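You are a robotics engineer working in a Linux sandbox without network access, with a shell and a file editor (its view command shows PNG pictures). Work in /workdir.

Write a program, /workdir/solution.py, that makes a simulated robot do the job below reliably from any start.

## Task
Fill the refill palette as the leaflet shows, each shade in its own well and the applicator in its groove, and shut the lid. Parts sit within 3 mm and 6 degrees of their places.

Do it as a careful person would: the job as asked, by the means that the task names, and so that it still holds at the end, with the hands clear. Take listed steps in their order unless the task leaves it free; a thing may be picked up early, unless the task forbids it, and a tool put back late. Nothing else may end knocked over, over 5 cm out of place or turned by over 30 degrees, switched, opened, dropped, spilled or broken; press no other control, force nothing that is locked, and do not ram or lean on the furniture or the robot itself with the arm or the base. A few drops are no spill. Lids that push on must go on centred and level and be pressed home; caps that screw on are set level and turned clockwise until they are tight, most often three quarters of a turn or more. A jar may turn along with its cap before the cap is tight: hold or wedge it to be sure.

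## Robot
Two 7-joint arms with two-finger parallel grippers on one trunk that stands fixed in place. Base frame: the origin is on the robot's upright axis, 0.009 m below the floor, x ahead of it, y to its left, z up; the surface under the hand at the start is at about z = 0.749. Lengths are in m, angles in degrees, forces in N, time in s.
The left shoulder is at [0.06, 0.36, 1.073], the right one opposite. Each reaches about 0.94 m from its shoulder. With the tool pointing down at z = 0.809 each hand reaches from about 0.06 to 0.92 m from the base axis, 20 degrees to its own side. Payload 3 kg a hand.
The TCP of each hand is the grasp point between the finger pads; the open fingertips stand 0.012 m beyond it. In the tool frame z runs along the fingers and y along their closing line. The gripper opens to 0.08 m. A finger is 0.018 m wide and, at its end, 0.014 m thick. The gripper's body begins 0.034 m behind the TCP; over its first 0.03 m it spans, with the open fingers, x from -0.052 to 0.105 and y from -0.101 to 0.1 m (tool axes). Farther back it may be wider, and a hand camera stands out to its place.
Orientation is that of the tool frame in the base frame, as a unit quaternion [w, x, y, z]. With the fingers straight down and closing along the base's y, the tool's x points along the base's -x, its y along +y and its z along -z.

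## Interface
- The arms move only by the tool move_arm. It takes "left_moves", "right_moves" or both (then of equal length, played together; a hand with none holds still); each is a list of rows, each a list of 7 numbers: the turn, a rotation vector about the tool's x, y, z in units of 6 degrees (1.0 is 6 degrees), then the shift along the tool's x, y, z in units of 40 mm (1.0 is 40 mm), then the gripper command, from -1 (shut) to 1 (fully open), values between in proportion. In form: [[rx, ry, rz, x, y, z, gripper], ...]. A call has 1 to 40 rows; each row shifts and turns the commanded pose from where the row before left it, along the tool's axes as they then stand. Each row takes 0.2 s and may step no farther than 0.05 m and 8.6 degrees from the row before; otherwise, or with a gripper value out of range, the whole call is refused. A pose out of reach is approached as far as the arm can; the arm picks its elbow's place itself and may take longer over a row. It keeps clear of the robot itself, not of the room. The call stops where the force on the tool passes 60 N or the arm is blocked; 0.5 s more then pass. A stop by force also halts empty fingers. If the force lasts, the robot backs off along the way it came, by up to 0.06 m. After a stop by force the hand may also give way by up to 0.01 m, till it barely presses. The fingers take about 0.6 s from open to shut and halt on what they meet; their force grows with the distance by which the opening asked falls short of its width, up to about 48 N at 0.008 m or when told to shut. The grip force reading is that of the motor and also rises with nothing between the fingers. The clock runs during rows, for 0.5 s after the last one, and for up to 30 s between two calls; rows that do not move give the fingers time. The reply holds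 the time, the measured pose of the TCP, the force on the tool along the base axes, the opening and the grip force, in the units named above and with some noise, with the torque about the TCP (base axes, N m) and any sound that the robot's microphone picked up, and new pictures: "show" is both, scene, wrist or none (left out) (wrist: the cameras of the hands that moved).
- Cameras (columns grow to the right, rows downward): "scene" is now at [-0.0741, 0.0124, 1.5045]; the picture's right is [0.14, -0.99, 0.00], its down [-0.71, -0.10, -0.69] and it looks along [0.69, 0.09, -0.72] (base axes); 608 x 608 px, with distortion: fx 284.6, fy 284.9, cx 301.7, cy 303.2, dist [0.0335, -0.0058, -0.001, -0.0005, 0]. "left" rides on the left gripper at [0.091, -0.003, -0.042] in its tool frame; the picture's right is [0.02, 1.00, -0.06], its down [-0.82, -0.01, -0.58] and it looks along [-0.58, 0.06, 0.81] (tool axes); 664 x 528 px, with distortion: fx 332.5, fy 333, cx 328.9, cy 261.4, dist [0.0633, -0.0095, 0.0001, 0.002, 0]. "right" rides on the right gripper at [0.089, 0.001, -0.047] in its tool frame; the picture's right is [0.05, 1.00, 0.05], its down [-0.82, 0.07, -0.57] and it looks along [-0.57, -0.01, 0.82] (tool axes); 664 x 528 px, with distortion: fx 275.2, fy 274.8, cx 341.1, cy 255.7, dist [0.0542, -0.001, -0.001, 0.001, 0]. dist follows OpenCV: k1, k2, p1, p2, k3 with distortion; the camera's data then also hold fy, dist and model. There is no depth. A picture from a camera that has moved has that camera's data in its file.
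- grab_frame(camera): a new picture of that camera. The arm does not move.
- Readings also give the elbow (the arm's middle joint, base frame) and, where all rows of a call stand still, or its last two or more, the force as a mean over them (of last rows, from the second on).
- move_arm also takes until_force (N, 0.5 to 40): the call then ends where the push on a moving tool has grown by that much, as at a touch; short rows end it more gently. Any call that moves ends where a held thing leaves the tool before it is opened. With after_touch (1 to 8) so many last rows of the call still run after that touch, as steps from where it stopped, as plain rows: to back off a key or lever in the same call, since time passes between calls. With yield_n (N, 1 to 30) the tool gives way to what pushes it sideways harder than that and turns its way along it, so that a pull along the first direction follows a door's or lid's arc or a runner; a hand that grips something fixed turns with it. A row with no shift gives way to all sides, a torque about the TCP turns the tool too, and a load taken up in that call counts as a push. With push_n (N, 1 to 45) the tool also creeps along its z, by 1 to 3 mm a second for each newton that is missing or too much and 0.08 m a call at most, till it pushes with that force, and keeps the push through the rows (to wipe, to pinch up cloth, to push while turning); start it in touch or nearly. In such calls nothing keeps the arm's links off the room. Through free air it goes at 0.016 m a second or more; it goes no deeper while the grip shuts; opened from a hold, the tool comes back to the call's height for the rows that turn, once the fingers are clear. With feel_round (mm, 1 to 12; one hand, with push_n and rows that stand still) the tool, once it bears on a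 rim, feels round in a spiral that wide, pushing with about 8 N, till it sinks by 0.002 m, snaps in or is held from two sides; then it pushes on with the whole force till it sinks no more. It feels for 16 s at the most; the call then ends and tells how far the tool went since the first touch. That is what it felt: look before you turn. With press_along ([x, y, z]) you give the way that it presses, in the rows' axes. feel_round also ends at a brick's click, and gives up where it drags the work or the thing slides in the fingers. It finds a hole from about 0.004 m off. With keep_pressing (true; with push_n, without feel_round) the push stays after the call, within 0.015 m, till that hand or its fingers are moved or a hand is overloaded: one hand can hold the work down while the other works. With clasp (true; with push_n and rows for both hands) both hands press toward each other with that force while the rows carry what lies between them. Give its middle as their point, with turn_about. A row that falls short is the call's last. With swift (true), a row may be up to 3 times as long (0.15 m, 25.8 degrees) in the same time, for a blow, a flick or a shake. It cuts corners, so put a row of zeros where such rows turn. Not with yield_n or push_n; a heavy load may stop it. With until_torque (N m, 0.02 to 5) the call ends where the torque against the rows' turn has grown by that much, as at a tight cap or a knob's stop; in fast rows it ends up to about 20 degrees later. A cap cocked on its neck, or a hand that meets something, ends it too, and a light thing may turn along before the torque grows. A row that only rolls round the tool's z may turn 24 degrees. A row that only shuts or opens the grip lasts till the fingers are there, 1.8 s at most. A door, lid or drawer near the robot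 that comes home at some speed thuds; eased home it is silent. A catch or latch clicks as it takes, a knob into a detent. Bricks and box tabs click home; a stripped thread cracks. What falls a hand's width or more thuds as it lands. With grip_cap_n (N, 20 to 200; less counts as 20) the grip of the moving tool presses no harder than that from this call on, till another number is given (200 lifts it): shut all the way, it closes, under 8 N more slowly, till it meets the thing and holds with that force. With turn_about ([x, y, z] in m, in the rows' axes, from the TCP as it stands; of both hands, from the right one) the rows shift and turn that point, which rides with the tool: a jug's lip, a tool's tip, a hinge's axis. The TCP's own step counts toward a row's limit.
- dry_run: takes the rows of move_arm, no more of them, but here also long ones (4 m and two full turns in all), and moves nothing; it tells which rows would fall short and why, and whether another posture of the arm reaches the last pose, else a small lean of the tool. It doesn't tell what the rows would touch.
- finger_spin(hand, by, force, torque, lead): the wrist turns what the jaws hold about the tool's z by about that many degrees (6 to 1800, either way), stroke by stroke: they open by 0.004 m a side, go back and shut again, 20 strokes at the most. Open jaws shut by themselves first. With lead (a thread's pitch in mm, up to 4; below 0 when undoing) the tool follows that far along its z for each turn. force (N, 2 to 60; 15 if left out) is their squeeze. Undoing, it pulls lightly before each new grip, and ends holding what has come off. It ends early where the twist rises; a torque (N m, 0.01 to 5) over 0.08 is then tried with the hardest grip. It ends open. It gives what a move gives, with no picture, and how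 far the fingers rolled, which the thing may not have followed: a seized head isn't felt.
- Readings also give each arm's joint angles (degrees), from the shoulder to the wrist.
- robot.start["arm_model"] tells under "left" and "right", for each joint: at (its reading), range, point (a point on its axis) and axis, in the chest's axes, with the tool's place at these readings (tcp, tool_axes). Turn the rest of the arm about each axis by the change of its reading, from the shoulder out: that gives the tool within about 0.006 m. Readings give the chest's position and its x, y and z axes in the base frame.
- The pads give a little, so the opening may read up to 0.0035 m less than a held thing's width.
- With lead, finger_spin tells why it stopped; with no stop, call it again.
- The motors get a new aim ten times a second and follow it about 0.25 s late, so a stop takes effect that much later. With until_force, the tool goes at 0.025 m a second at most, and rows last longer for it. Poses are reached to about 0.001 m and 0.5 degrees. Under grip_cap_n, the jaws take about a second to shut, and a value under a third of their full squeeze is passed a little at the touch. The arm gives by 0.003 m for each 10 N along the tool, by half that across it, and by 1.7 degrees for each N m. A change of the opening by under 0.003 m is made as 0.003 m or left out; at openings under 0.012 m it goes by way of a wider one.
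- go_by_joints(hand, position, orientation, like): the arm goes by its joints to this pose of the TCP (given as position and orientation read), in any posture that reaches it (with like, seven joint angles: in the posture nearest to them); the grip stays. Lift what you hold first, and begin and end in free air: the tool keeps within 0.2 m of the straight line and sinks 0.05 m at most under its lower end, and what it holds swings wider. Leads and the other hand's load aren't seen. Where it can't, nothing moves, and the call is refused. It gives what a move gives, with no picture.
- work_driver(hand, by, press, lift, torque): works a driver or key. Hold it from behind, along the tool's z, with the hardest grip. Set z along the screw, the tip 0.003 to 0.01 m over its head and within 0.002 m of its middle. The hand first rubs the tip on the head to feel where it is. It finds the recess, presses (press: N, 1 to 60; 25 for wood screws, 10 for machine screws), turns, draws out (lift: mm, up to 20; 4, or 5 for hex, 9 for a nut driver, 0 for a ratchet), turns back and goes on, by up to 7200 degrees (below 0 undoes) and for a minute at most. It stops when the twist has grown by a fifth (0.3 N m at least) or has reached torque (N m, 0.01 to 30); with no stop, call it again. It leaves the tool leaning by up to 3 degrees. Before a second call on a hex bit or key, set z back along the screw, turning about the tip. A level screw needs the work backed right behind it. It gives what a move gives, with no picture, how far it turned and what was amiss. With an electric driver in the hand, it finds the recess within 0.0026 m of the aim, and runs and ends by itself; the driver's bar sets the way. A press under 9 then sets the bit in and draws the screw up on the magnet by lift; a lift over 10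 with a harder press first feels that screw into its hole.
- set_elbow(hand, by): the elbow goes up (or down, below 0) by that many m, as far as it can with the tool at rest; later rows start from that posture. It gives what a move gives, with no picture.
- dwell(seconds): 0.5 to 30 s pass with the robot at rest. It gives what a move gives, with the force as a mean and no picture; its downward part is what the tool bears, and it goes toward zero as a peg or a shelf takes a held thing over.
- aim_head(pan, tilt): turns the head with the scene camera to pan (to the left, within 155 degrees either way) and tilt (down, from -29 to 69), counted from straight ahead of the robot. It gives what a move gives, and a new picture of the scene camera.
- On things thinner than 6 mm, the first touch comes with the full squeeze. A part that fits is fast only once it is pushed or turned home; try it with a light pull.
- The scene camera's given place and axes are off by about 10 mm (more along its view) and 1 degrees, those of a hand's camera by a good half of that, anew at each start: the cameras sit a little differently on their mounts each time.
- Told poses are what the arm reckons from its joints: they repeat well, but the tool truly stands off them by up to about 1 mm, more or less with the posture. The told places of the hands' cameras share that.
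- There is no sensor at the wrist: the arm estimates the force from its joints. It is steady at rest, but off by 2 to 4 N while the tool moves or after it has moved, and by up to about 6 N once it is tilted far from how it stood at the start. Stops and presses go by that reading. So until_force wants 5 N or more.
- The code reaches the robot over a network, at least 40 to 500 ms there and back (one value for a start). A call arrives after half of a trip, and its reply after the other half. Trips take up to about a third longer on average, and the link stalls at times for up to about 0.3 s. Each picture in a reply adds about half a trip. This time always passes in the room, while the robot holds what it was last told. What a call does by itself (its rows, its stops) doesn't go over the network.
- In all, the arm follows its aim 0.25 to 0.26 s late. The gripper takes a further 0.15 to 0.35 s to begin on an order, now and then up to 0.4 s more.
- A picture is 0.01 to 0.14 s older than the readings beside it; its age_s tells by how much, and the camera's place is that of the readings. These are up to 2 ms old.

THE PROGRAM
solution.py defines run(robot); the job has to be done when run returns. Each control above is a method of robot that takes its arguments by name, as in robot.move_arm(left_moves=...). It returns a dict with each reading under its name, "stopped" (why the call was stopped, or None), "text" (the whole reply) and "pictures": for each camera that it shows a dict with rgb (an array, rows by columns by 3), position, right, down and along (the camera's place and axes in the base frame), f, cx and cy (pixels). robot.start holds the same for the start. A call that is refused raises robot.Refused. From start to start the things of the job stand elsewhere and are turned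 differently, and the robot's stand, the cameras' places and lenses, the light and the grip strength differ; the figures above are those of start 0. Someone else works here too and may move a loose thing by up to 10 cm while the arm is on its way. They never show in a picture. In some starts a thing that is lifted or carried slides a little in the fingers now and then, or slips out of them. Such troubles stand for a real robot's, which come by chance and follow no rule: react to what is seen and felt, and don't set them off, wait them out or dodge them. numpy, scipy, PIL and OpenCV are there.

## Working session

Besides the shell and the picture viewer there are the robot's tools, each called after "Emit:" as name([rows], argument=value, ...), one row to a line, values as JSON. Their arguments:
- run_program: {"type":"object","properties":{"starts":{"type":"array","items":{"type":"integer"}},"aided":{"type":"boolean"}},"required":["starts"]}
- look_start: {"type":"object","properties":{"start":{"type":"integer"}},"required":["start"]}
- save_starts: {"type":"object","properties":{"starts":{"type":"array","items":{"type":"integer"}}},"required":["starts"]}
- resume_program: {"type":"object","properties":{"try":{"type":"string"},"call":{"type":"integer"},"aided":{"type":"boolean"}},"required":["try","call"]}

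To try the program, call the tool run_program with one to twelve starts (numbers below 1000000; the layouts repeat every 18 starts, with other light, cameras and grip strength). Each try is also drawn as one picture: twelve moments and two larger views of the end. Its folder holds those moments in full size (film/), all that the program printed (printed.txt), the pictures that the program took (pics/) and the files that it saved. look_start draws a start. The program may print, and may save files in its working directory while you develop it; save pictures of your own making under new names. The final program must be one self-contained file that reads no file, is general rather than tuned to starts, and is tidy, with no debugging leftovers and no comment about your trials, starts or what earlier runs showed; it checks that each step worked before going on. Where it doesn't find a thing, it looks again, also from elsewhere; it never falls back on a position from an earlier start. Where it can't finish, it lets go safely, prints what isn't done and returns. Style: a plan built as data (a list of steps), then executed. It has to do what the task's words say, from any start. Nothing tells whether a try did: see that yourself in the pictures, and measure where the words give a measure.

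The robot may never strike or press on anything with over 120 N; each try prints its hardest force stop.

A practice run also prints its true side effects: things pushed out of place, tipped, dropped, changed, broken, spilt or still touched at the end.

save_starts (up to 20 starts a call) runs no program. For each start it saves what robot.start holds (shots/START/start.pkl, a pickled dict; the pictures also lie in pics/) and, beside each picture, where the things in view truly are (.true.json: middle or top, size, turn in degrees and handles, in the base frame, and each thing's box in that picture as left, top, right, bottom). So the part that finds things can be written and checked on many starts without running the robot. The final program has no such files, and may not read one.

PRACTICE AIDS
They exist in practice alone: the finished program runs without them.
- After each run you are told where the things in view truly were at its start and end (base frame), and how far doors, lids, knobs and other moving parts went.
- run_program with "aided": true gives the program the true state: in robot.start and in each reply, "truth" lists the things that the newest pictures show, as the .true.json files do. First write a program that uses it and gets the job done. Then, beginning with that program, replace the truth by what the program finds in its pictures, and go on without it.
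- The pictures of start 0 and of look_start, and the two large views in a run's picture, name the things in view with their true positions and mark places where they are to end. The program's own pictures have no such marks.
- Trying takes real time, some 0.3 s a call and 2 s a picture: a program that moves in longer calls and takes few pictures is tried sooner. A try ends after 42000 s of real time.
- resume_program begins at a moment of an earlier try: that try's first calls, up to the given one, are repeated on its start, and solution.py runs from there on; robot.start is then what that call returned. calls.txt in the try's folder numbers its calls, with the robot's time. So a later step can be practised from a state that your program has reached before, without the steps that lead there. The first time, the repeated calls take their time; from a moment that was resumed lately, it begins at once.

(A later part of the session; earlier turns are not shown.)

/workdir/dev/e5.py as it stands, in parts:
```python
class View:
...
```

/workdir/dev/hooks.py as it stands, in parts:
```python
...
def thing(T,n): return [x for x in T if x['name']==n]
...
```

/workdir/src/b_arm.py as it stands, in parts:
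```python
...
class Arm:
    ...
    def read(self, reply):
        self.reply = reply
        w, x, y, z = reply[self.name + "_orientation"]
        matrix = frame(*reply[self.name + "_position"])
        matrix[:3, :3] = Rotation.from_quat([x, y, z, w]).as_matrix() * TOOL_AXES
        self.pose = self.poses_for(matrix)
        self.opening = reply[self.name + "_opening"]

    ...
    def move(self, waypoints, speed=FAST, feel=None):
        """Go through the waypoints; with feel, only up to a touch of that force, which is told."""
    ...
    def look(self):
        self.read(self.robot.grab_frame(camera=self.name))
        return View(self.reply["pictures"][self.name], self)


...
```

```bash
cd /workdir && cat src/b_arm.py
```

```text
# ---------------------------------------------------------------- arms

TOOL_AXES = np.array([-1.0, 1.0, -1.0])
UPPER_ARM, FOREARM, FOREARM_KINK = 0.3266, 0.3928, 12.1
WRIST_HEIGHT, WRIST_OFFSET = 0.207, 0.088
LONGEST_SPAN = 0.706
ROLL_PLAY = 145
FAST, STEADY, SLOW, FEELING = 0.22, 0.12, 0.05, 0.01
LIGHT_TOUCH = 6
LIGHT_GRIP = 20


class Arm:
    """One arm: its reach, the room its hand takes, and its moves."""

    def __init__(self, robot, name):
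        self.robot, self.name = robot, name
        self.side = 1 if name == "left" else -1
        self.shoulder = np.add(robot.start["chest position"], [0.06, 0.36 * self.side, 0])
        self.rest = np.array([0.40, 0.48 * self.side, 1.06, 0, 0, 0])
        self.mount = np.zeros(6)
        self.load = None
        self.load_pose = None
        self.read(robot.start)
        self.aperture = min(self.opening, FULL_OPENING)
        lens = within(frames(self.pose), robot.start["pictures"][name]["position"]) / MM
        boxes = [((-46, -106, 30), (46, 106, 115), 12),
                 ((lens[0] - 28, lens[1] - 28, min(lens[2] - 18, 30)), (-46, lens[1] + 28, 105), 12),
                 ((-75, -75, 115), (75, 75, 270), 25)]
        self.body = np.vstack([box_surface(*box) for box in boxes]) * MM

    def read(self, reply):
        self.reply = reply
        w, x, y, z = reply[self.name + "_orientation"]
        matrix = frame(*reply[self.name + "_position"])
        matrix[:3, :3] = Rotation.from_quat([x, y, z, w]).as_matrix() * TOOL_AXES
        self.pose = self.poses_for(matrix)
        self.opening = reply[self.name + "_opening"]

    def posture(self, poses):
        """With the elbow up: the wrist's place from the shoulder, its bend and its roll."""
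        matrices = frames(poses * [1, 1, 1, 1, 1, 0])
        up = matrices[..., :3, 2]
        wrist = flange = poses[..., :3] + WRIST_HEIGHT * up - self.shoulder
        for _ in range(4):
            span = np.linalg.norm(wrist, axis=-1, keepdims=True)
            out = wrist / span
            cosine = (span ** 2 + FOREARM ** 2 - UPPER_ARM ** 2) / (2 * span * FOREARM)
            dip = np.arccos(np.clip(cosine, -1, 1)) + np.radians(FOREARM_KINK)
            forearm = out * np.cos(dip) + unit(out * out[..., 2:] - [0, 0, 1]) * np.sin(dip)
            along = (forearm * up).sum(-1, keepdims=True)
            ahead = unit(forearm - along * up)
            ahead = np.where((ahead * out).sum(-1, keepdims=True) < 0, -ahead, ahead)
            wrist = flange - WRIST_OFFSET * ahead
        bend = np.degrees(np.arctan2((forearm * ahead).sum(-1), -along[..., 0]))
        heading = np.arctan2((ahead * matrices[..., :3, 1]).sum(-1), (ahead * matrices[..., :3, 0]).sum(-1))
        return wrist, bend, poses[..., 5] - np.degrees(heading) + 45 * self.side

    def poses_for(self, matrices):
        """The poses of hand frames, each yaw wound into the wrist's range."""
        poses = poses_of(matrices)
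        roll = self.posture(poses)[2]
        poses[..., 5] += wrapped(roll) - roll
        return poses

    def strain(self, poses):
        """How awkward the poses are; infinite where they are out of reach."""
        wrist, bend, roll = self.posture(poses)
        span = np.linalg.norm(wrist, axis=-1)
        cost = (np.maximum(span - 0.67, 0) / 0.025) ** 2 + (roll / 130) ** 4 + np.maximum(22 - bend, 0) / 8
        return np.where((span < LONGEST_SPAN) & (bend > 10) & (np.abs(roll) < ROLL_PLAY), cost, np.inf)

    @staticmethod
    def fingers(opening):
        width, inner = FINGER_HALF_WIDTH, opening / 2
        tip = box_surface((-width, inner, -FINGERTIP), (width, inner + FINGER_THICKNESS, 8 * MM), 4 * MM)
        root = box_surface((-width, inner, 14 * MM), (width, inner + 24 * MM, 34 * MM), 9 * MM)
        return np.vstack([tip, root, tip * [1, -1, 1], root * [1, -1, 1]])

    def bulk(self, poses):
        """Points on the gripper's body, its camera and the wrist, at each of the poses."""
        wrist = self.posture(poses)[0] + self.shoulder
        ball = unit(box_surface((-1, -1, -1), (1, 1, 1), 0.5)) * 75 * MM
        return np.concatenate([carried(frames(poses), self.body), wrist[..., None, :] + ball], -2)

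    def hull(self, poses, opening):
        """Points on the whole hand at each of the poses."""
        return np.concatenate([carried(frames(poses), self.fingers(opening)), self.bulk(poses)], -2)

    def row(self, turn=(0, 0, 0), shift=(0, 0, 0)):
        """A row of move_arm from a turn and a shift in the hand's frame."""
        grip = np.clip(2 * self.aperture / FULL_OPENING - 1, -1, 1)
        return np.concatenate([TOOL_AXES * turn / 6, TOOL_AXES * shift / 0.04, [grip]]).tolist()

    def send(self, rows, **options):
        """Play rows; tells whether they ended at a touch that was asked for."""
        self.read(self.robot.move_arm(**{self.name + "_moves": rows}, **options))
        reason = self.reply["stopped"]
        if reason and "as much as was asked" not in reason:
            raise Setback(reason.split(";")[0])
        return bool(reason)

    def move(self, waypoints, speed=FAST, feel=None):
        """Go through the waypoints; with feel, only up to a touch of that force, which is told."""
        poses = stepped([self.pose, *waypoints], speed * 0.2, 8)
        matrices = frames(np.vstack([self.pose, poses]))
        rows = [self.row(Rotation.from_matrix(step[:3, :3]).as_rotvec(degrees=True), step[:3, 3])
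                for step in np.linalg.inv(matrices[:-1]) @ matrices[1:]]
        options = {"until_force": feel} if feel else {}
        for first in range(0, len(rows), 40):
            if self.send(rows[first:first + 40], **options):
                return True
        if np.linalg.norm(self.pose[:3] - poses[-1, :3]) > 10 * MM:
            raise Setback(f"the {self.name} hand fell short of its goal")
        return False

    def settle(self, pose):
        """Go to a nearby pose and take out what the arm lags behind it."""
        for _ in range(3):
            self.move([pose], SLOW)
            if np.linalg.norm(self.pose[:2] - pose[:2]) < 0.6 * MM:
                return

    def grip(self, aperture):
        self.aperture = aperture
        self.send([self.row()], grip_cap_n=LIGHT_GRIP)

    def look(self):
        self.read(self.robot.grab_frame(camera=self.name))
        return View(self.reply["pictures"][self.name], self)


# ---------------------------------------------------------------- ways and grips

TALLEST_PART = 19 * MM
HOVER = 36 * MM
RELEASE_PLAY = 3.5 * MM


def route(scene, arm, goal, others=()):
    """Waypoints of a short free way to the goal; a load is kept low."""
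    solids = scene.obstacles(but=arm.load) + [scene.base_solid(), *others]
    opening = max(arm.opening, arm.aperture)
    load = np.zeros((0, 3))
    if arm.load:
        half = scene.half(arm.load)
        load = carried(frames(arm.load_pose), box_surface(-half, half, 8 * MM))

    def gaps(poses):
        return gap_to(solids, np.concatenate([arm.hull(poses, opening), carried(frames(poses), load)], -2))

    start = arm.pose
    ends = np.array([start, goal])
    end_gaps = gaps(ends) - 1.5 * MM
    ways = []
    offsets = np.arange(-3, 4) * 0.06
    for lift in 0, 0.025, 0.06, 0.11, 0.17, 0.24:
        first, last = raised(ends, np.maximum(ends[:, 2].min() + lift - ends[:, 2], 0))
        ways.append([start, first, last, goal])
        for dx, dy, share in product(offsets, offsets, (0.5, 0, 1)):
            middle = first + (last - first) * share
            middle[:3] = (first[:3] + last[:3]) / 2 + [dx, dy, 0]
            ways.append([start, first, middle, last, goal])
    weights = [1, 1, 4 if arm.load else 0.5]
    ways.sort(key=lambda way: np.linalg.norm(np.diff(way, axis=0)[:, :3] * weights, axis=1).sum() + 0.01 * len(way))
    for wanted in 12 * MM, 4 * MM:
        for way in ways:
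            for shift, turn in (0.08, 60), (0.012, 7):
                poses = stepped(way, shift, turn)
                apart = np.linalg.norm(poses[:, None, :3] - ends[:, :3], axis=-1)
                needed = np.minimum(end_gaps + np.maximum(apart - 0.03, 0) / 4, wanted).min(1)
                needed = np.minimum(needed, 4 * MM) if arm.load else needed
                if np.isinf(arm.strain(poses[apart.min(1) > 0.03])).any() or (gaps(poses) < needed).any():
                    break
            else:
                return way[1:]
    raise Setback(f"no free way for the {arm.name} hand")


def free_poses(scene, arm, poses, gap=10 * MM):
    """Those of the poses that the open hand can take."""
    poses = poses[np.isfinite(arm.strain(poses))]
    hull = arm.hull(poses, FULL_OPENING)
    high = hull[..., 2].min(-1) > scene.table + TALLEST_PART + gap
    return poses[high & (gap_to(scene.obstacles(), hull) > gap)]


def grips_on(scene, part):
    """The ways to hold a part: hand frames in its frame, as taken and as held, with widths and costs."""
    half = scene.half(part)
    turns = (0, 90, 180, 270) if part.shape is OBLONG else part.shape.turns
    shifts, rolls = ((-21, 0, 21), (0, -10, 10)) if part.shape is STICK else ((0,), (0,))
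    taken, held, widths, costs = [], [], [], []
    for turn, shift, pitch, roll, shallow in product(turns, shifts, (0, -10, 10, -20, 20, -28, 28), rolls, (0, 1)):
        pinch = frame(shift * MM * scene.scale, 0, half[2] - 3.5 * MM, yaw=turn)
        depth = 2 * half[2] - (7.5 + 2.6 * shallow + abs(pitch) / 14) * MM + (part.shape is STICK) * MM
        hand = frame(lean_y=pitch) @ frame(z=FINGERTIP - depth)
        taken.append(pinch @ frame(z=abs(roll) / 6 * MM, lean_x=roll) @ hand)
        held.append(pinch @ hand)
        widths.append(2 * half[0 if turn % 180 == 90 else 1])
        costs.append((pitch / 12) ** 2 + abs(roll) / 3 + 3 * shallow)
    return np.array(taken), np.array(held), np.array(widths), np.array(costs)


def working_cost(scene, arm, part, poses, openings, least_gap):
    """The cost of coming down to each pose at a part; infinite where there is no room."""
    keys, inverse = np.unique(np.round(np.column_stack([poses, openings]), 5) + 0.0, axis=0, return_inverse=True)
    poses, openings = keys[:, :6], keys[:, 6]
    costs = arm.strain(poses)
    solids = scene.obstacles(but=part)
    for opening in np.unique(openings):
        chosen = np.isfinite(costs) & (openings == opening)
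        hull = arm.hull(poses[chosen], opening)
        gap = np.minimum(gap_to(solids, hull), gap_to(solids, hull + [0, 0, HOVER]))
        ground = np.minimum(hull[..., 2].min(-1) - scene.table, gap_to([scene.base_solid()], hull))
        crowding = (np.maximum(7 * MM - gap, 0) / (3.5 * MM)) ** 2
        costs[chosen] += np.where((gap > least_gap) & (ground > 0.2 * MM), crowding, np.inf)
    return costs[inverse.ravel()]


def release_poses(scene, arm, matrices, floor):
    """The hand poses of these frames, raised where the fingertips would reach under the floor."""
    poses = arm.poses_for(matrices)
    lowest = carried(matrices, arm.fingers(2 * ROUND.half[1] * scene.scale)[::3])[..., 2].min(-1)
    return raised(poses, np.maximum(floor + 0.8 * MM - lowest, 0))


@dataclass
class Transfer:
    """How one hand takes a part to a target."""
    cost: float
    arm: Arm
    grip: np.ndarray
    pick: np.ndarray
    place: np.ndarray
    width: float
    opening: float


def pick_options(scene, arm, part, taken, widths):
    """For each grip: the hand's pose, the opening to come down with, and the cost."""
    picks = arm.poses_for(frames(part.pose) @ taken)
    plays = np.array([13, 7]) * MM
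    costs = np.array([working_cost(scene, arm, part, picks, widths + play, 0.5 * MM) for play in plays])
    costs[1] += 2
    cost = costs.min(0) + (tilt_of(picks) / 25) ** 2
    for yaw in part.failed_grips:
        cost += 5 * (np.abs(wrapped(picks[:, 5] - yaw, 180)) < 35)
    return picks, widths + plays[costs.argmin(0)], cost


def best_transfer(scene, arms, part, target, floor, turns):
    """The easiest way to bring a part to a target frame, at any of its turns; None without one."""
    taken, held, widths, grip_costs = grips_on(scene, part)
    targets = np.array([target @ frame(yaw=turn) for turn in turns])
    options = []
    for arm in arms:
        picks, openings, pick_costs = pick_options(scene, arm, part, taken, widths)
        usable = np.flatnonzero(np.isfinite(pick_costs))
        if not len(usable):
            continue
        index = np.repeat(usable, len(turns))
        places = release_poses(scene, arm, (targets @ held[usable, None]).reshape(-1, 4, 4), floor)
        costs = working_cost(scene, arm, part, places, widths[index] + RELEASE_PLAY, -1.5 * MM)
        costs += (grip_costs + pick_costs + np.abs(picks[:, 5] - arm.pose[5]) / 150)[index]
        costs += np.abs(places[:, 5] - picks[index, 5]) / 120
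        best = costs.argmin()
        if np.isfinite(costs[best]):
            i = index[best]
            options.append(Transfer(costs[best], arm, taken[i], picks[i], places[best], widths[i], openings[i]))
    return min(options, key=lambda option: option.cost, default=None)


def transfer_to_seat(scene, arms, part):
    return best_transfer(scene, arms, part, scene.seat_frame(part), scene.palette[2], part.shape.turns)


def transfer_aside(scene, arms, part):
    """A way to lay a part on a free spot near the robot; None without one."""
    rim = box_surface((-1, -1, 0), (1, 1, 1), 1)
    rim = rim[(rim[:, 2] == 0) & rim.any(1)] * (BASE_HALF * scene.scale + 55 * MM)
    beside = carried(frames(scene.palette), rim) * [1, 1, 0] + [0, 0, scene.table]
    solids = scene.lid_solids(None) + scene.leaflet_solids() + scene.part_solids() + [scene.base_solid()]
    column = np.outer(np.arange(12) * 0.01, [0, 0, 1])
    room = scene.half(part)[0] + 25 * MM

    def remoteness(spot):
        return max(np.linalg.norm(spot - arm.shoulder) for arm in arms)

    for spot in sorted(scene.free_spots, key=remoteness)[:3] + sorted(beside, key=remoteness):
        if gap_to(solids, spot + column, 2 * room) > min(room, 50 * MM):
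            target = frame(*spot) @ frame(z=scene.half(part)[2])
            transfer = best_transfer(scene, arms, part, target, spot[2], range(0, 360, 45))
            if transfer:
                return transfer
    return None


@dataclass
class Sweep:
    """How a shut hand swings the lid: poses to come in, to push along, and to leave."""
    cost: float
    arm: Arm
    entry: np.ndarray
    arc: np.ndarray
    leave: np.ndarray


def lid_contact(scene, arm, attitude, edge, inward, angle, face):
    """The hand pose whose fingers bear on the lid's outer (1) or inner (-1) face at an edge.

    Also gives the slant of the fingers against the push, at which they would slide off.
    """
    lid = scene.lid_frame(angle)
    turn = lid[:3, :3].T @ attitude[:3, :3]
    pointing = -turn[:, 2]
    slant = np.arctan2(face * pointing[2], pointing @ inward)
    origin = edge * scene.scale + inward * (12 - 7 * np.sin(slant)) * MM - pointing * FINGERTIP
    points = origin + arm.fingers(0) @ turn.T
    over = points[(points - edge * scene.scale) @ inward > -2 * MM, 2]
    origin[2] += LID_HEIGHT * scene.scale - over.min() if face > 0 else -over.max()
    return frame(*carried(lid, [origin])[0]) @ attitude, np.degrees(slant)


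def lid_holds(scene, upright):
    """Where fingers can push the lid, as (hand attitude, point on an edge, direction inward)."""
    heading = frame(yaw=scene.palette[5])
    end = LID_LENGTH + (TAB_LENGTH if not upright else 8 * MM)
    for lean, yaw in product((0, -12, 12) if upright else (0, -15, 15, -30, 30), (90, -90)):
        yield heading @ frame(lean_x=lean, yaw=yaw), np.array([0, -end, 0]), np.array([0, 1, 0])
    if upright:
        return
    for side, swing, spin in product((-1, 1), (0, -15, 15, -30, 30), (180, 145, -145)):
        attitude = heading @ frame(yaw=90 + 90 * side + swing) @ frame(lean_y=-60, yaw=spin)
        yield attitude, np.array([side * BASE_HALF[0], 18 * MM - LID_LENGTH, 0]), np.array([-side, 0, 0])


def best_sweep(scene, arms, goal, upright=False):
    """The easiest way to swing the lid to an angle; None without one."""
    face = 1 if goal < scene.lid else -1
    count = int(abs(goal - scene.lid) / 7) + 2
    angles = np.concatenate([[scene.lid + 8 * face], np.linspace(scene.lid, goal, count), [goal + 5 * face]])
    lids = [scene.lid_solids(angle) for angle in np.clip(angles, *sorted([scene.lid, goal]))]
    solids = scene.leaflet_solids() + scene.part_solids() + [scene.base_solid()]
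    options = []
    for arm, (attitude, edge, inward) in product(arms, lid_holds(scene, upright)):
        matrices, slants = zip(*[lid_contact(scene, arm, attitude, edge, inward, angle, face) for angle in angles])
        back = frame(z=45 * MM)
        poses = arm.poses_for(np.array([matrices[0] @ back, *matrices, matrices[-1] @ back]))
        strain = arm.strain(poses).max()
        if np.isinf(strain) or np.ptp(poses[:, 5]) > 180 or max(slants) > 62:
            continue
        hull = arm.hull(poses, 0)
        gap = min(gap_to(solids, hull).min(), hull[..., 2].min() - scene.table - 8 * MM,
                  *[gap_to(lid, bulk) for lid, bulk in zip(lids, arm.bulk(poses[1:-1]))])
        if gap > 2 * MM:
            cost = strain + (max(*slants, 0) / 40) ** 2 + tilt_of(poses[0]) / 25 + max(12 * MM - gap, 0) / (5 * MM)
            options.append(Sweep(cost, arm, poses[:2], poses[2:-2], poses[-2:]))
    return min(options, key=lambda option: option.cost, default=None)
```

```bash
cd /workdir && cat dev/hooks.py dev/e5.py
```

```text
# ---- dev hooks
import pickle as _pk, time as _time
np.set_printoptions(suppress=True,precision=4,linewidth=200)
class Rec:
    """wraps the robot, logs all replies"""
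    def __init__(s,robot):
        s._r=robot; s.start=robot.start; s.Refused=robot.Refused; s.truth={}; s.tag=''
        s._f=open('log.pkl','wb'); s._note('start',{},robot.start)
    def _note(s,name,k,r):
        if 'truth' in r: s.T=r['truth']
        _pk.dump((name,k,dict(r),s.tag),s._f); s._f.flush()
    def __getattr__(s,name):
        f=getattr(s._r,name)
        def g(**k):
            r=f(**k); s._note(name,k,r); return r
        return g
def thing(T,n): return [x for x in T if x['name']==n]
def true_scene(T):
    P=thing(T,'refill palette')[0]; lid=thing(T,'refill palette lid')
    yaw=P['yaw']
    if lid:
        d=np.subtract(lid[0]['handles'][0],P['centre'])
        if lid[0]['now']>130: yaw=yaw+np.clip(wrapped(np.degrees(np.arctan2(d[1],d[0]))-90-yaw),-.5,.5)
    sc=Scene(np.array([*P['centre'][:2],P['foot_top_z'][1],0,0,yaw]),(P['size'][0]+P['size'][1])/0.336,lid[0]['now'] if lid else 140)
    for L in thing(T,'palette leaflet'):
        sc.leaflet=frame(*L['centre'],yaw=L['yaw'])@frame(lean_x=55); sc.leaflet_scale=L['size'][0]/0.42
    n={ROUND:0,OBLONG:0,STICK:0}
    for x in T:
        sh=ROUND if x['name']=='eyeshadow refill' else OBLONG if x['name'].endswith(' refill') else STICK if x['name']=='applicator' else None
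        if sh:
            sc.parts.append(Part(x['name'][:5]+str(n[sh]),sh,sh.seats[n[sh]],np.array([*x['centre'],0,0,0 if sh is ROUND else x['yaw']+90*(sh is STICK)]))); n[sh]+=1
            sc.parts[-1].tilt=x['tilt']
    return sc
class View:
    def __init__(s,p,a): pass
def run(robot):
    robot=Rec(robot)
    arms=[Arm(robot,'left'),Arm(robot,'right')]
    for a in arms: a.move([a.rest])
    robot.tag='scene'; robot.grab_frame(camera='scene')
    robot.tag='overview'
    for a in arms:
        a.move([np.array([0.57,0.15*a.side,1.09,0,0,0])]); a.look()
    for a in arms: a.move([a.rest])
    sc=true_scene(robot.T); print('leaflet',thing(robot.T,'palette leaflet'),len(sc.parts))
    def go(a,p): a.move(route(sc,a,p))
    for a in arms:
        robot.tag='calib'
        az=np.degrees(np.arctan2(*(sc.palette[:2]-a.shoulder[:2])[::-1]))
        for turn,h,fw,lat in (0,.20,.03,0),(70*a.side,.13,0,0),(0,.07,-.03,0.0),(-70*a.side,.20,0,.05),(-135*a.side,.13,0,0):
            c=np.array([frame(*sc.palette[:3],yaw=az)@frame(-back,0,h+up,yaw=turn)@frame(fw,lat) for back in (0,.04,.08,.12,.16) for up in(0,.05,.1)])
            c=free_poses(sc,a,a.poses_for(c))
            if len(c): go(a,c[0]); a.look()
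            else: print('no calib view',a.name,turn)
        robot.tag='touch'
        c=a.poses_for(np.array([frames(sc.palette)@frame(u*sc.scale,v*sc.scale,FINGERTIP+0.04,yaw=y)@frame(lean_y=l) for l in (0,-15,15) for u in(-.009,-.051,.033) for v in (-.021,.021) for y in(90,-90,0,180)]))
        c=free_poses(sc,a,c)
        if len(c):
            a.aperture=0.02; go(a,c[0]); a.move([raised(c[0],-.03)],SLOW); a.move([raised(c[0],-.05)],FEELING,feel=5)
            print('touch',a.name,round((a.hull(a.pose,a.opening)[:,2].min()-sc.palette[2])*1000,1),c[0][3:]); a.move([c[0]]); a.aperture=0.08
        robot.tag='survey'
        for x,y in (0.60,.25),(0.78,.22):
            c=np.array([[x-b,sc.palette[1]+a.side*y,sc.table+.22+up,0,0,0] for b in(0,.03,.06,.09) for up in (0,.05)])
            go(a,free_poses(sc,a,c)[0]); a.look()
        if sc.leaflet is not None and a.name=='right':
            robot.tag='leaflet'
            p=carried(sc.leaflet,[[.135*sc.leaflet_scale,-.085*sc.leaflet_scale,0]])[0]; y=np.degrees(np.arctan2(sc.leaflet[1,1],sc.leaflet[0,1]))
            c=free_poses(sc,a,a.poses_for(np.array([frame(*p,yaw=y)@frame(-d,0,d*.75+.03,lean_y=-15) for d in(.09,.11,.13,.15,.18,.22)])))
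            if len(c): go(a,c[0]); a.look()
        for p in sc.parts:
            t0=_time.time(); t=transfer_to_seat(sc,arms,p)
            if a.name=='left': print(p.name,'%.1fs'%(_time.time()-t0),t and (t.arm.name[0],round(float(t.cost),1),int(tilt_of(t.pick))),end='; ')
            if t and t.arm is a:
                robot.tag='close '+p.name
                hover=raised(t.pick,HOVER)
                c=free_poses(sc,a,np.array([hover+[*carried(frame(yaw=hover[5]),[d])[0],0,0,0] for d in[(.06,0,.05),(.03,.05,.05),(.03,-.05,.05),(0,.05,.05),(0,-.05,.05),(0,0,.07),(-.03,0,.09)]]))
                if len(c): a.aperture=0.08; go(a,c[0]); a.look()
                a.aperture=t.opening; go(a,hover); a.look()
        a.aperture=0.08; go(a,a.rest)
    print()
    for goal,upright in (60,0),(138,0),(45,0),(5,1):
        robot.tag='lid'; robot.grab_frame(camera='scene'); lf=sc.leaflet; sc=true_scene(robot.T); sc.leaflet=lf
        t0=_time.time(); w=best_sweep(sc,arms,goal,upright)
        if not w: print('no sweep',goal); break
        a=w.arm; a.aperture=0
        go(a,w.entry[0]); a.move(w.entry[1:],SLOW); a.move(w.arc,SLOW); a.move(w.leave,SLOW)
        sc.lid=goal; go(a,a.rest); robot.grab_frame(camera='scene')
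        s2=true_scene(robot.T)
        print('sweep',goal,a.name,round(w.cost,1),w.arc[0][3:].round(),'->',s2.lid,((s2.palette-sc.palette)*[1e3,1e3,1e3,1,1,1]).round(1)[[0,1,5]])
```

```bash
cd /workdir && cat dev/mont.py && cat dev/vis0.py && python - <<'E'
import re
s=open('src/b_arm.py').read()
s=s.replace('''        self.read(self.robot.grab_frame(camera=self.name))
        return View(self.reply["pictures"][self.name], self)''','''        return View(self.robot.grab_frame(camera=self.name)["pictures"][self.name], self)''')
open('src/b_arm.py','w').write(s)
E
python - <<'E'
import cv2,numpy as np
ims=[]
for i in range(18):
    im=cv2.imread(f'/workdir/shots/{i}/pics/000_scene.png')
    im=im[170:400,120:500].copy(); cv2.putText(im,str(i),(5,20),0,0.7,(0,0,255),2); ims.append(im)
cv2.imwrite('/workdir/dev/a.png',np.vstack([np.hstack(ims[i*4:i*4+4]+[ims[0]*0]*(4-len(ims[i*4:i*4+4]))) for i in range(5)]))
E
```

```text
import sys,cv2,numpy as np
# usage: mont.py out cols scale rot files...
out,cols,sc,rot=sys.argv[1],int(sys.argv[2]),float(sys.argv[3]),int(sys.argv[4])
T=[]
for f in sys.argv[5:]:
    im=cv2.imread(f)
    if rot and 'scene' not in f: im=im[::-1,::-1]
    im=cv2.resize(im,None,fx=sc,fy=sc,interpolation=cv2.INTER_CUBIC if sc>1 else cv2.INTER_AREA)
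    if T: im=cv2.resize(im,T[0].shape[1::-1])
    cv2.putText(im,f.split('/')[-1][:-4],(5,18),0,.55,(0,255,255),1); T.append(im)
while len(T)%cols: T.append(T[0]*0)
cv2.imwrite(out,np.vstack([np.hstack(T[i:i+cols]) for i in range(0,len(T),cols)]))
import numpy as np, cv2, pickle, json
from scipy.spatial.transform import Rotation as Rot
def Rz(a): return Rot.from_euler('z',a,degrees=True).as_matrix()
def q2R(q): return Rot.from_quat([q[1],q[2],q[3],q[0]]).as_matrix()
def camR(p):
    M=np.array([p['right'],p['down'],p['along']]).T
    u,_,v=np.linalg.svd(M); return u@v
def proj(p,X,d=np.zeros(6)):
    R=camR(p); c=np.array(p['position'])+R@d[:3]; R=R@Rot.from_rotvec(d[3:]).as_matrix()
    Y=(X-c)@R; x=Y[...,0]/Y[...,2]; y=Y[...,1]/Y[...,2]
    k1,k2,p1,p2,k3=p['dist']; r2=x*x+y*y; g=1+k1*r2+k2*r2*r2
    return np.stack([p['f']*(x*g+2*p1*x*y+p2*(r2+2*x*x))+p['cx'],p['fy']*(y*g+p1*(r2+2*y*y)+2*p2*x*y)+p['cy']],-1)
def rect(p,c,R,w,h,res,d=np.zeros(6)):
    u,v=np.meshgrid(np.arange(-w,w,res),np.arange(h,-h,-res))
    X=c+u[...,None]*R[:,0]+v[...,None]*R[:,1]
    q=proj(p,X,d).astype(np.float32)
    return cv2.remap(p['rgb'],q[...,0],q[...,1],cv2.INTER_CUBIC)
```

View /workdir/dev/a.png

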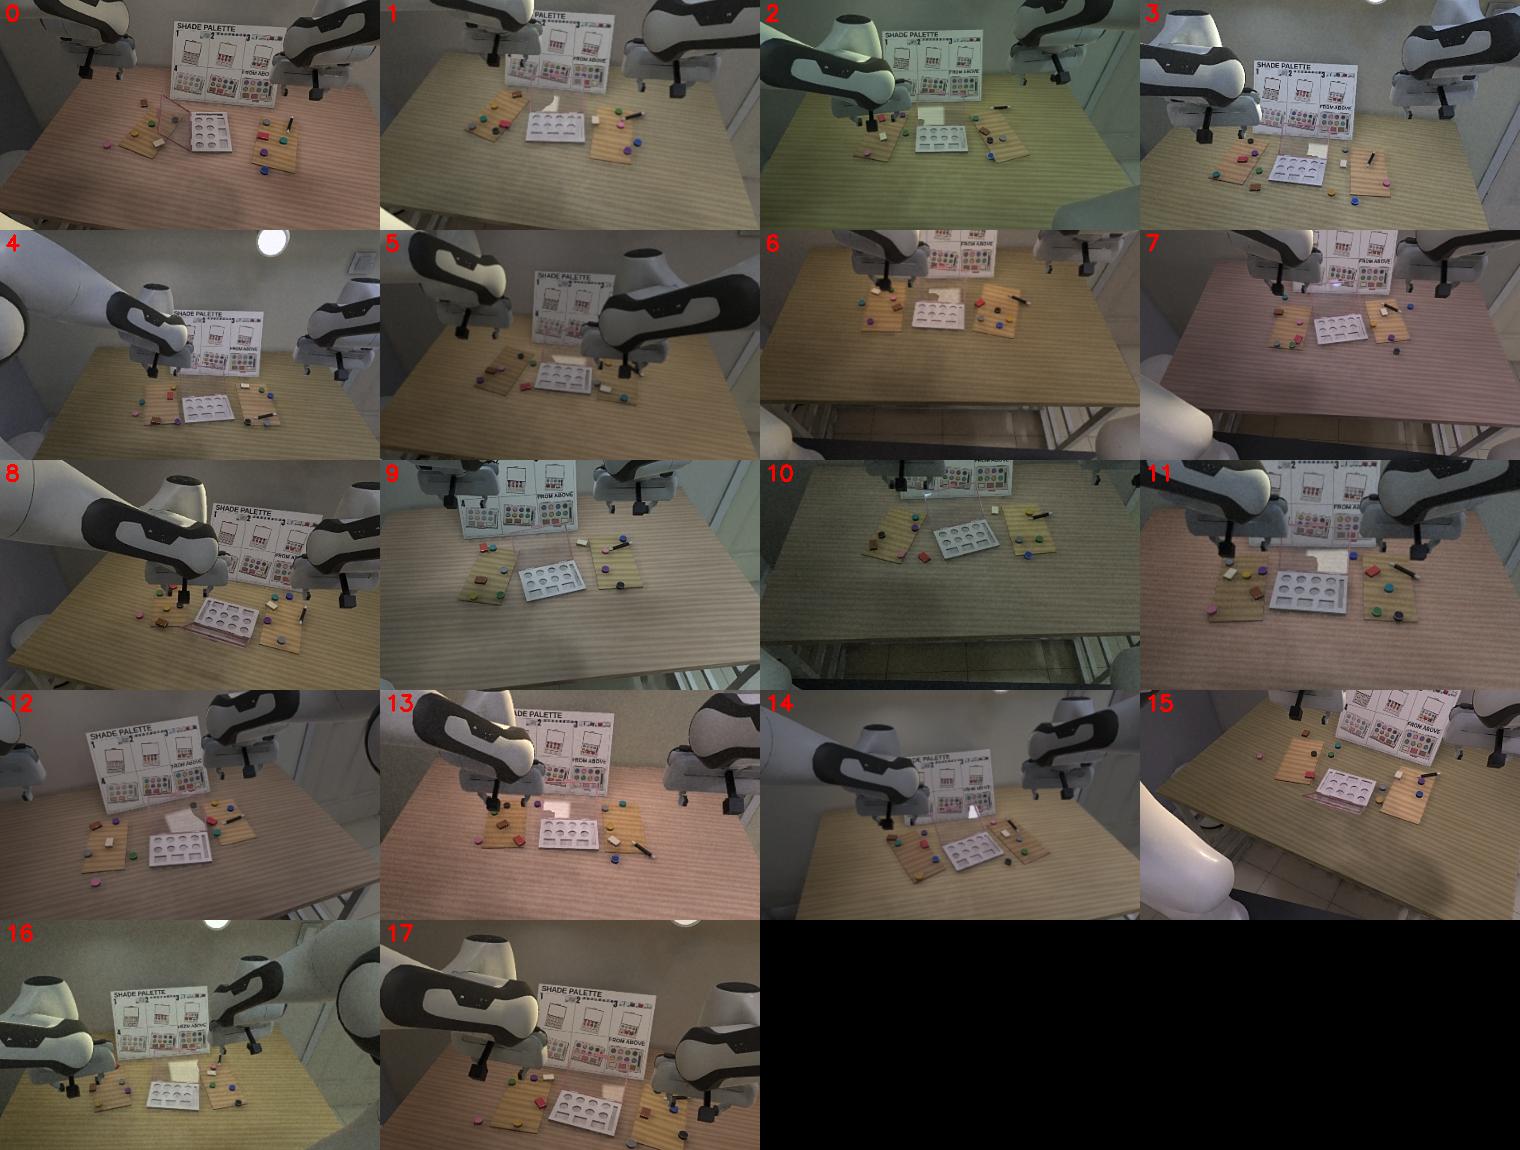

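```bash
cd /workdir && python - <<'E'
s=open('dev/hooks.py').read()
s=s.replace("        if 'truth' in r: s.T=r['truth']\n","""        if 'truth' in r:
            new={}
            for x in r['truth']: new.setdefault('rect' if x['name'].endswith(' refill') and x['name']!='eyeshadow refill' else x['name'],[]).append(x)
            for key,v in new.items():
                if len(v)>=len(s.truth.get(key,[])): s.truth[key]=v
            s.T=sum(s.truth.values(),[])
""")
open('dev/hooks.py','w').write(s)
s=open('dev/e5.py').read()
s=s.replace("""    for a in arms: a.move([a.rest])
    sc=true_scene""","""    arms[0].move([arms[0].rest]); robot.tag='far'
    py=thing(robot.T,'refill palette')[0]['centre']
    for dy in 0,.1,-.1:
        arms[1].move([np.array([py[0]+.02,py[1]+dy,1.02,0,-25,0])]); arms[1].look()
        if thing(robot.T,'palette leaflet'): break
    arms[1].move([arms[1].rest])
    sc=true_scene""")
s=s.replace("print('leaflet',thing(robot.T,'palette leaflet'),len(sc.parts))","print('leaflet',sc.leaflet is not None,len(sc.parts))")
open('dev/e5.py','w').write(s)
E
cat src/a_geometry.py src/b_arm.py dev/hooks.py dev/e5.py > solution.py; rm -rf runs/008_*
```

```text
(no output)
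```

Emit:
run_program(starts=[1], aided=true)

```text
start 1: the program ran to its end; ended at 200 s after 96 calls; force stops 0; side effects: none; picture: runs/009_start1/film.png
truly, at the start (base frame, m): refill palette middle [0.629, 0.086, 0.747], turned -86.0 degrees; eyeshadow refill middle [0.711, 0.332, 0.754], turned -42.0 degrees; eyeshadow refill middle [0.656, -0.144, 0.754], turned 77.0 degrees; eyeshadow refill middle [0.726, -0.14, 0.754], turned 114.0 degrees; eyeshadow refill middle [0.587, 0.295, 0.754], turned -21.0 degrees; eyeshadow refill middle [0.641, 0.355, 0.754], turned -77.0 degrees; eyeshadow refill middle [0.541, -0.161, 0.754], turned -180.0 degrees; eyeshadow refill middle [0.6, 0.385, 0.754], turned 163.0 degrees; eyeshadow refill middle [0.585, -0.199, 0.747], turned 137.0 degrees; bronzer refill middle [0.789, 0.259, 0.754], turned -71.0 degrees; blush refill middle [0.623, 0.27, 0.754], turned -98.0 degrees; highlighter refill middle [0.671, -0.054, 0.754], turned 1.0 degrees; applicator middle [0.708, -0.193, 0.753], turned 26.0 degrees; shade board middle [0.684, 0.308, 0.744], turned -111.0 degrees; refill palette lid middle [0.762, 0.094, 0.792], turned to 140.0 degrees (shut 0.0, open 140.0); shade board middle [0.626, -0.117, 0.744], turned -96.0 degrees
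truly, at the end (base frame, m): refill palette middle [0.629, 0.086, 0.747], turned -86.0 degrees; eyeshadow refill middle [0.711, 0.332, 0.754], turned -42.0 degrees; eyeshadow refill middle [0.656, -0.144, 0.754], turned 77.0 degrees; eyeshadow refill middle [0.726, -0.14, 0.754], turned 114.0 degrees; eyeshadow refill middle [0.587, 0.295, 0.754], turned -21.0 degrees; eyeshadow refill middle [0.641, 0.355, 0.754], turned -77.0 degrees; eyeshadow refill middle [0.541, -0.161, 0.754], turned -180.0 degrees; eyeshadow refill middle [0.6, 0.385, 0.754], turned 163.0 degrees; eyeshadow refill middle [0.585, -0.199, 0.747], turned 137.0 degrees; bronzer refill middle [0.789, 0.259, 0.754], turned -71.0 degrees; blush refill middle [0.623, 0.27, 0.754], turned -98.0 degrees; highlighter refill middle [0.671, -0.054, 0.754], turned 1.0 degrees; applicator middle [0.708, -0.193, 0.753], turned 26.0 degrees
truly, parts that move: refill palette lid turns from 0 (shut) to 140 (open) degrees: 140 at the start, 140 to 140 on the way, 140 at the end
leaflet True 12
touch left 0.5 [0.    0.    3.633]
eyesh0 0.6s ('l', 0.1, 0); eyesh1 0.9s ('r', 1.2, 0); eyesh2 0.7s ('r', 0.2, 0); eyesh3 0.6s ('l', 0.4, 0); eyesh4 0.5s ('l', 0.1, 0); eyesh5 1.0s ('l', 0.3, 0); eyesh6 0.5s ('l', 0.2, 0); eyesh7 0.9s ('r', 0.2, 0); bronz0 0.1s ('l', 5.7, 20); blush1 0.1s ('l', 0.6, 0); highl2 0.2s ('r', 0.9, 0); appli0 0.4s ('r', 1.8, 0); touch right 0.4 [0.    0.    3.633]

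no sweep 60
```

```bash
cd /workdir && cat > dev/lib.py <<'E'
import sys,glob,pickle,os
exec(''.join(open(f).read()+'\n' for f in sorted(glob.glob('/workdir/src/*.py'))+['/workdir/dev/hooks.py']),globals())
def load(d):
    out=[]
    with open(d+'/log.pkl','rb') as f:
        while True:
            try: out.append(pickle.load(f))
            except Exception: break
    return out
class Fake:
    Refused=RuntimeError
    def __init__(s,start): s.start=start
def merged(log):
    truth={}
    for _,_,r,_ in log:
        new={}
        for x in r.get('truth',[]): new.setdefault('rect' if x['name'].endswith(' refill') and x['name']!='eyeshadow refill' else x['name'],[]).append(x)
        for key,v in new.items():
            if len(v)>len(truth.get(key,[])): truth[key]=v
    return sum(truth.values(),[])
E
python - <<'E'
exec(open('/workdir/dev/lib.py').read())
L=load('runs/009_start1'); T=merged(L)
print(thing(T,'palette leaflet')); print(thing(T,'refill palette lid'))
E
ls runs/009_start1/pics | grep png | tr '\n' ' '; du -sh runs/009_start1; cd runs/009_start1/pics; python ../../../dev/mont.py /workdir/dev/a.png 3 0.8 1 $(ls *.png | sed -n '5,7p;8p;13,14p')
```

```text
[{'name': 'palette leaflet', 'centre': [0.942, 0.11, 0.874], 'size': [0.42, 0.193, 0.265], 'yaw': -93.0, 'tilt': 0, 'foot_top_z': [0.741, 1.006]}]
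[{'name': 'refill palette lid', 'centre': [0.762, 0.094, 0.792], 'handles': [[0.818, 0.098, 0.84]], 'moves': 'turns', 'axis': [-0.06, 1.0, 0.0], 'pivot': [0.7, 0.09, 0.753], 'now': 140.0, 'shut_open': [0.0, 140.0]}]
000_left.png 000_right.png 000_scene.png 004_scene.png 006_left.png 009_right.png 013_right.png 017_left.png 020_left.png 022_left.png 025_left.png 027_left.png 035_left.png 038_left.png 040_left.png 043_left.png 046_left.png 048_left.png 051_left.png 053_left.png 056_left.png 058_left.png 061_left.png 063_left.png 066_left.png 068_left.png 071_left.png 073_left.png 077_right.png 080_right.png 082_right.png 085_right.png 087_right.png 095_right.png 097_right.png 099_right.png 102_right.png 104_right.png 106_right.png 109_right.png 111_right.png 114_right.png 116_right.png 118_right.png 121_scene.png 69M	runs/009_start1
```

View /workdir/dev/a.png

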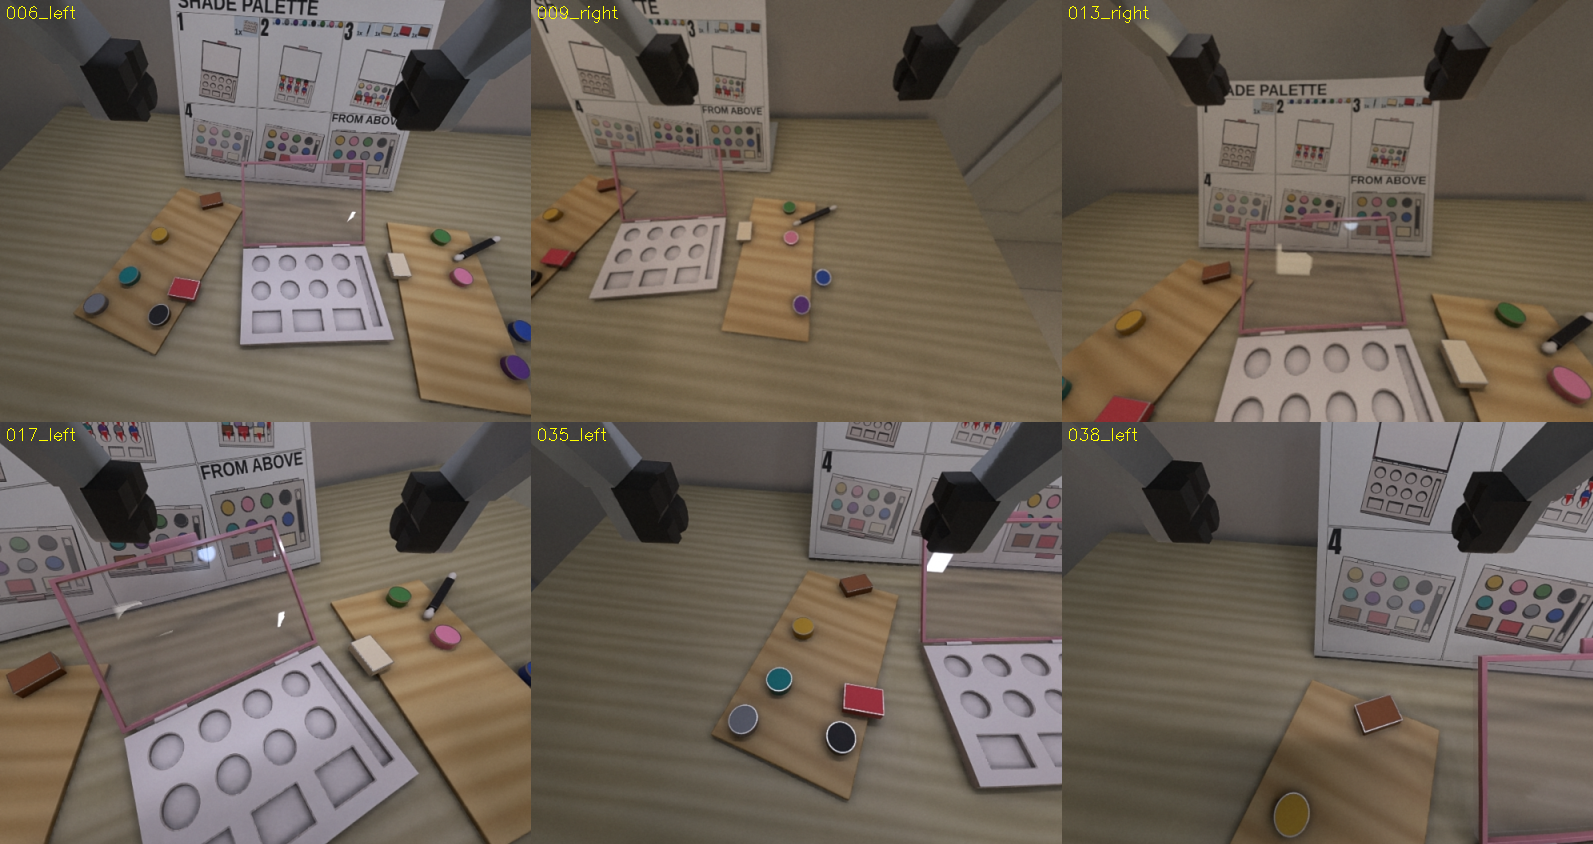

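```bash
cd /workdir && python - <<'E'
s=open('dev/e5.py').read()
i=s.index("    print()\n")
open('dev/e6_lidpart.txt','w').write(s[i:])
s=s[:i]+"    robot.aim_head(pan=150,tilt=-25)\n"
open('dev/e5.py','w').write(s)
E
cat src/a_geometry.py src/b_arm.py dev/hooks.py dev/e5.py > solution.py
```

```text
(no output)
```

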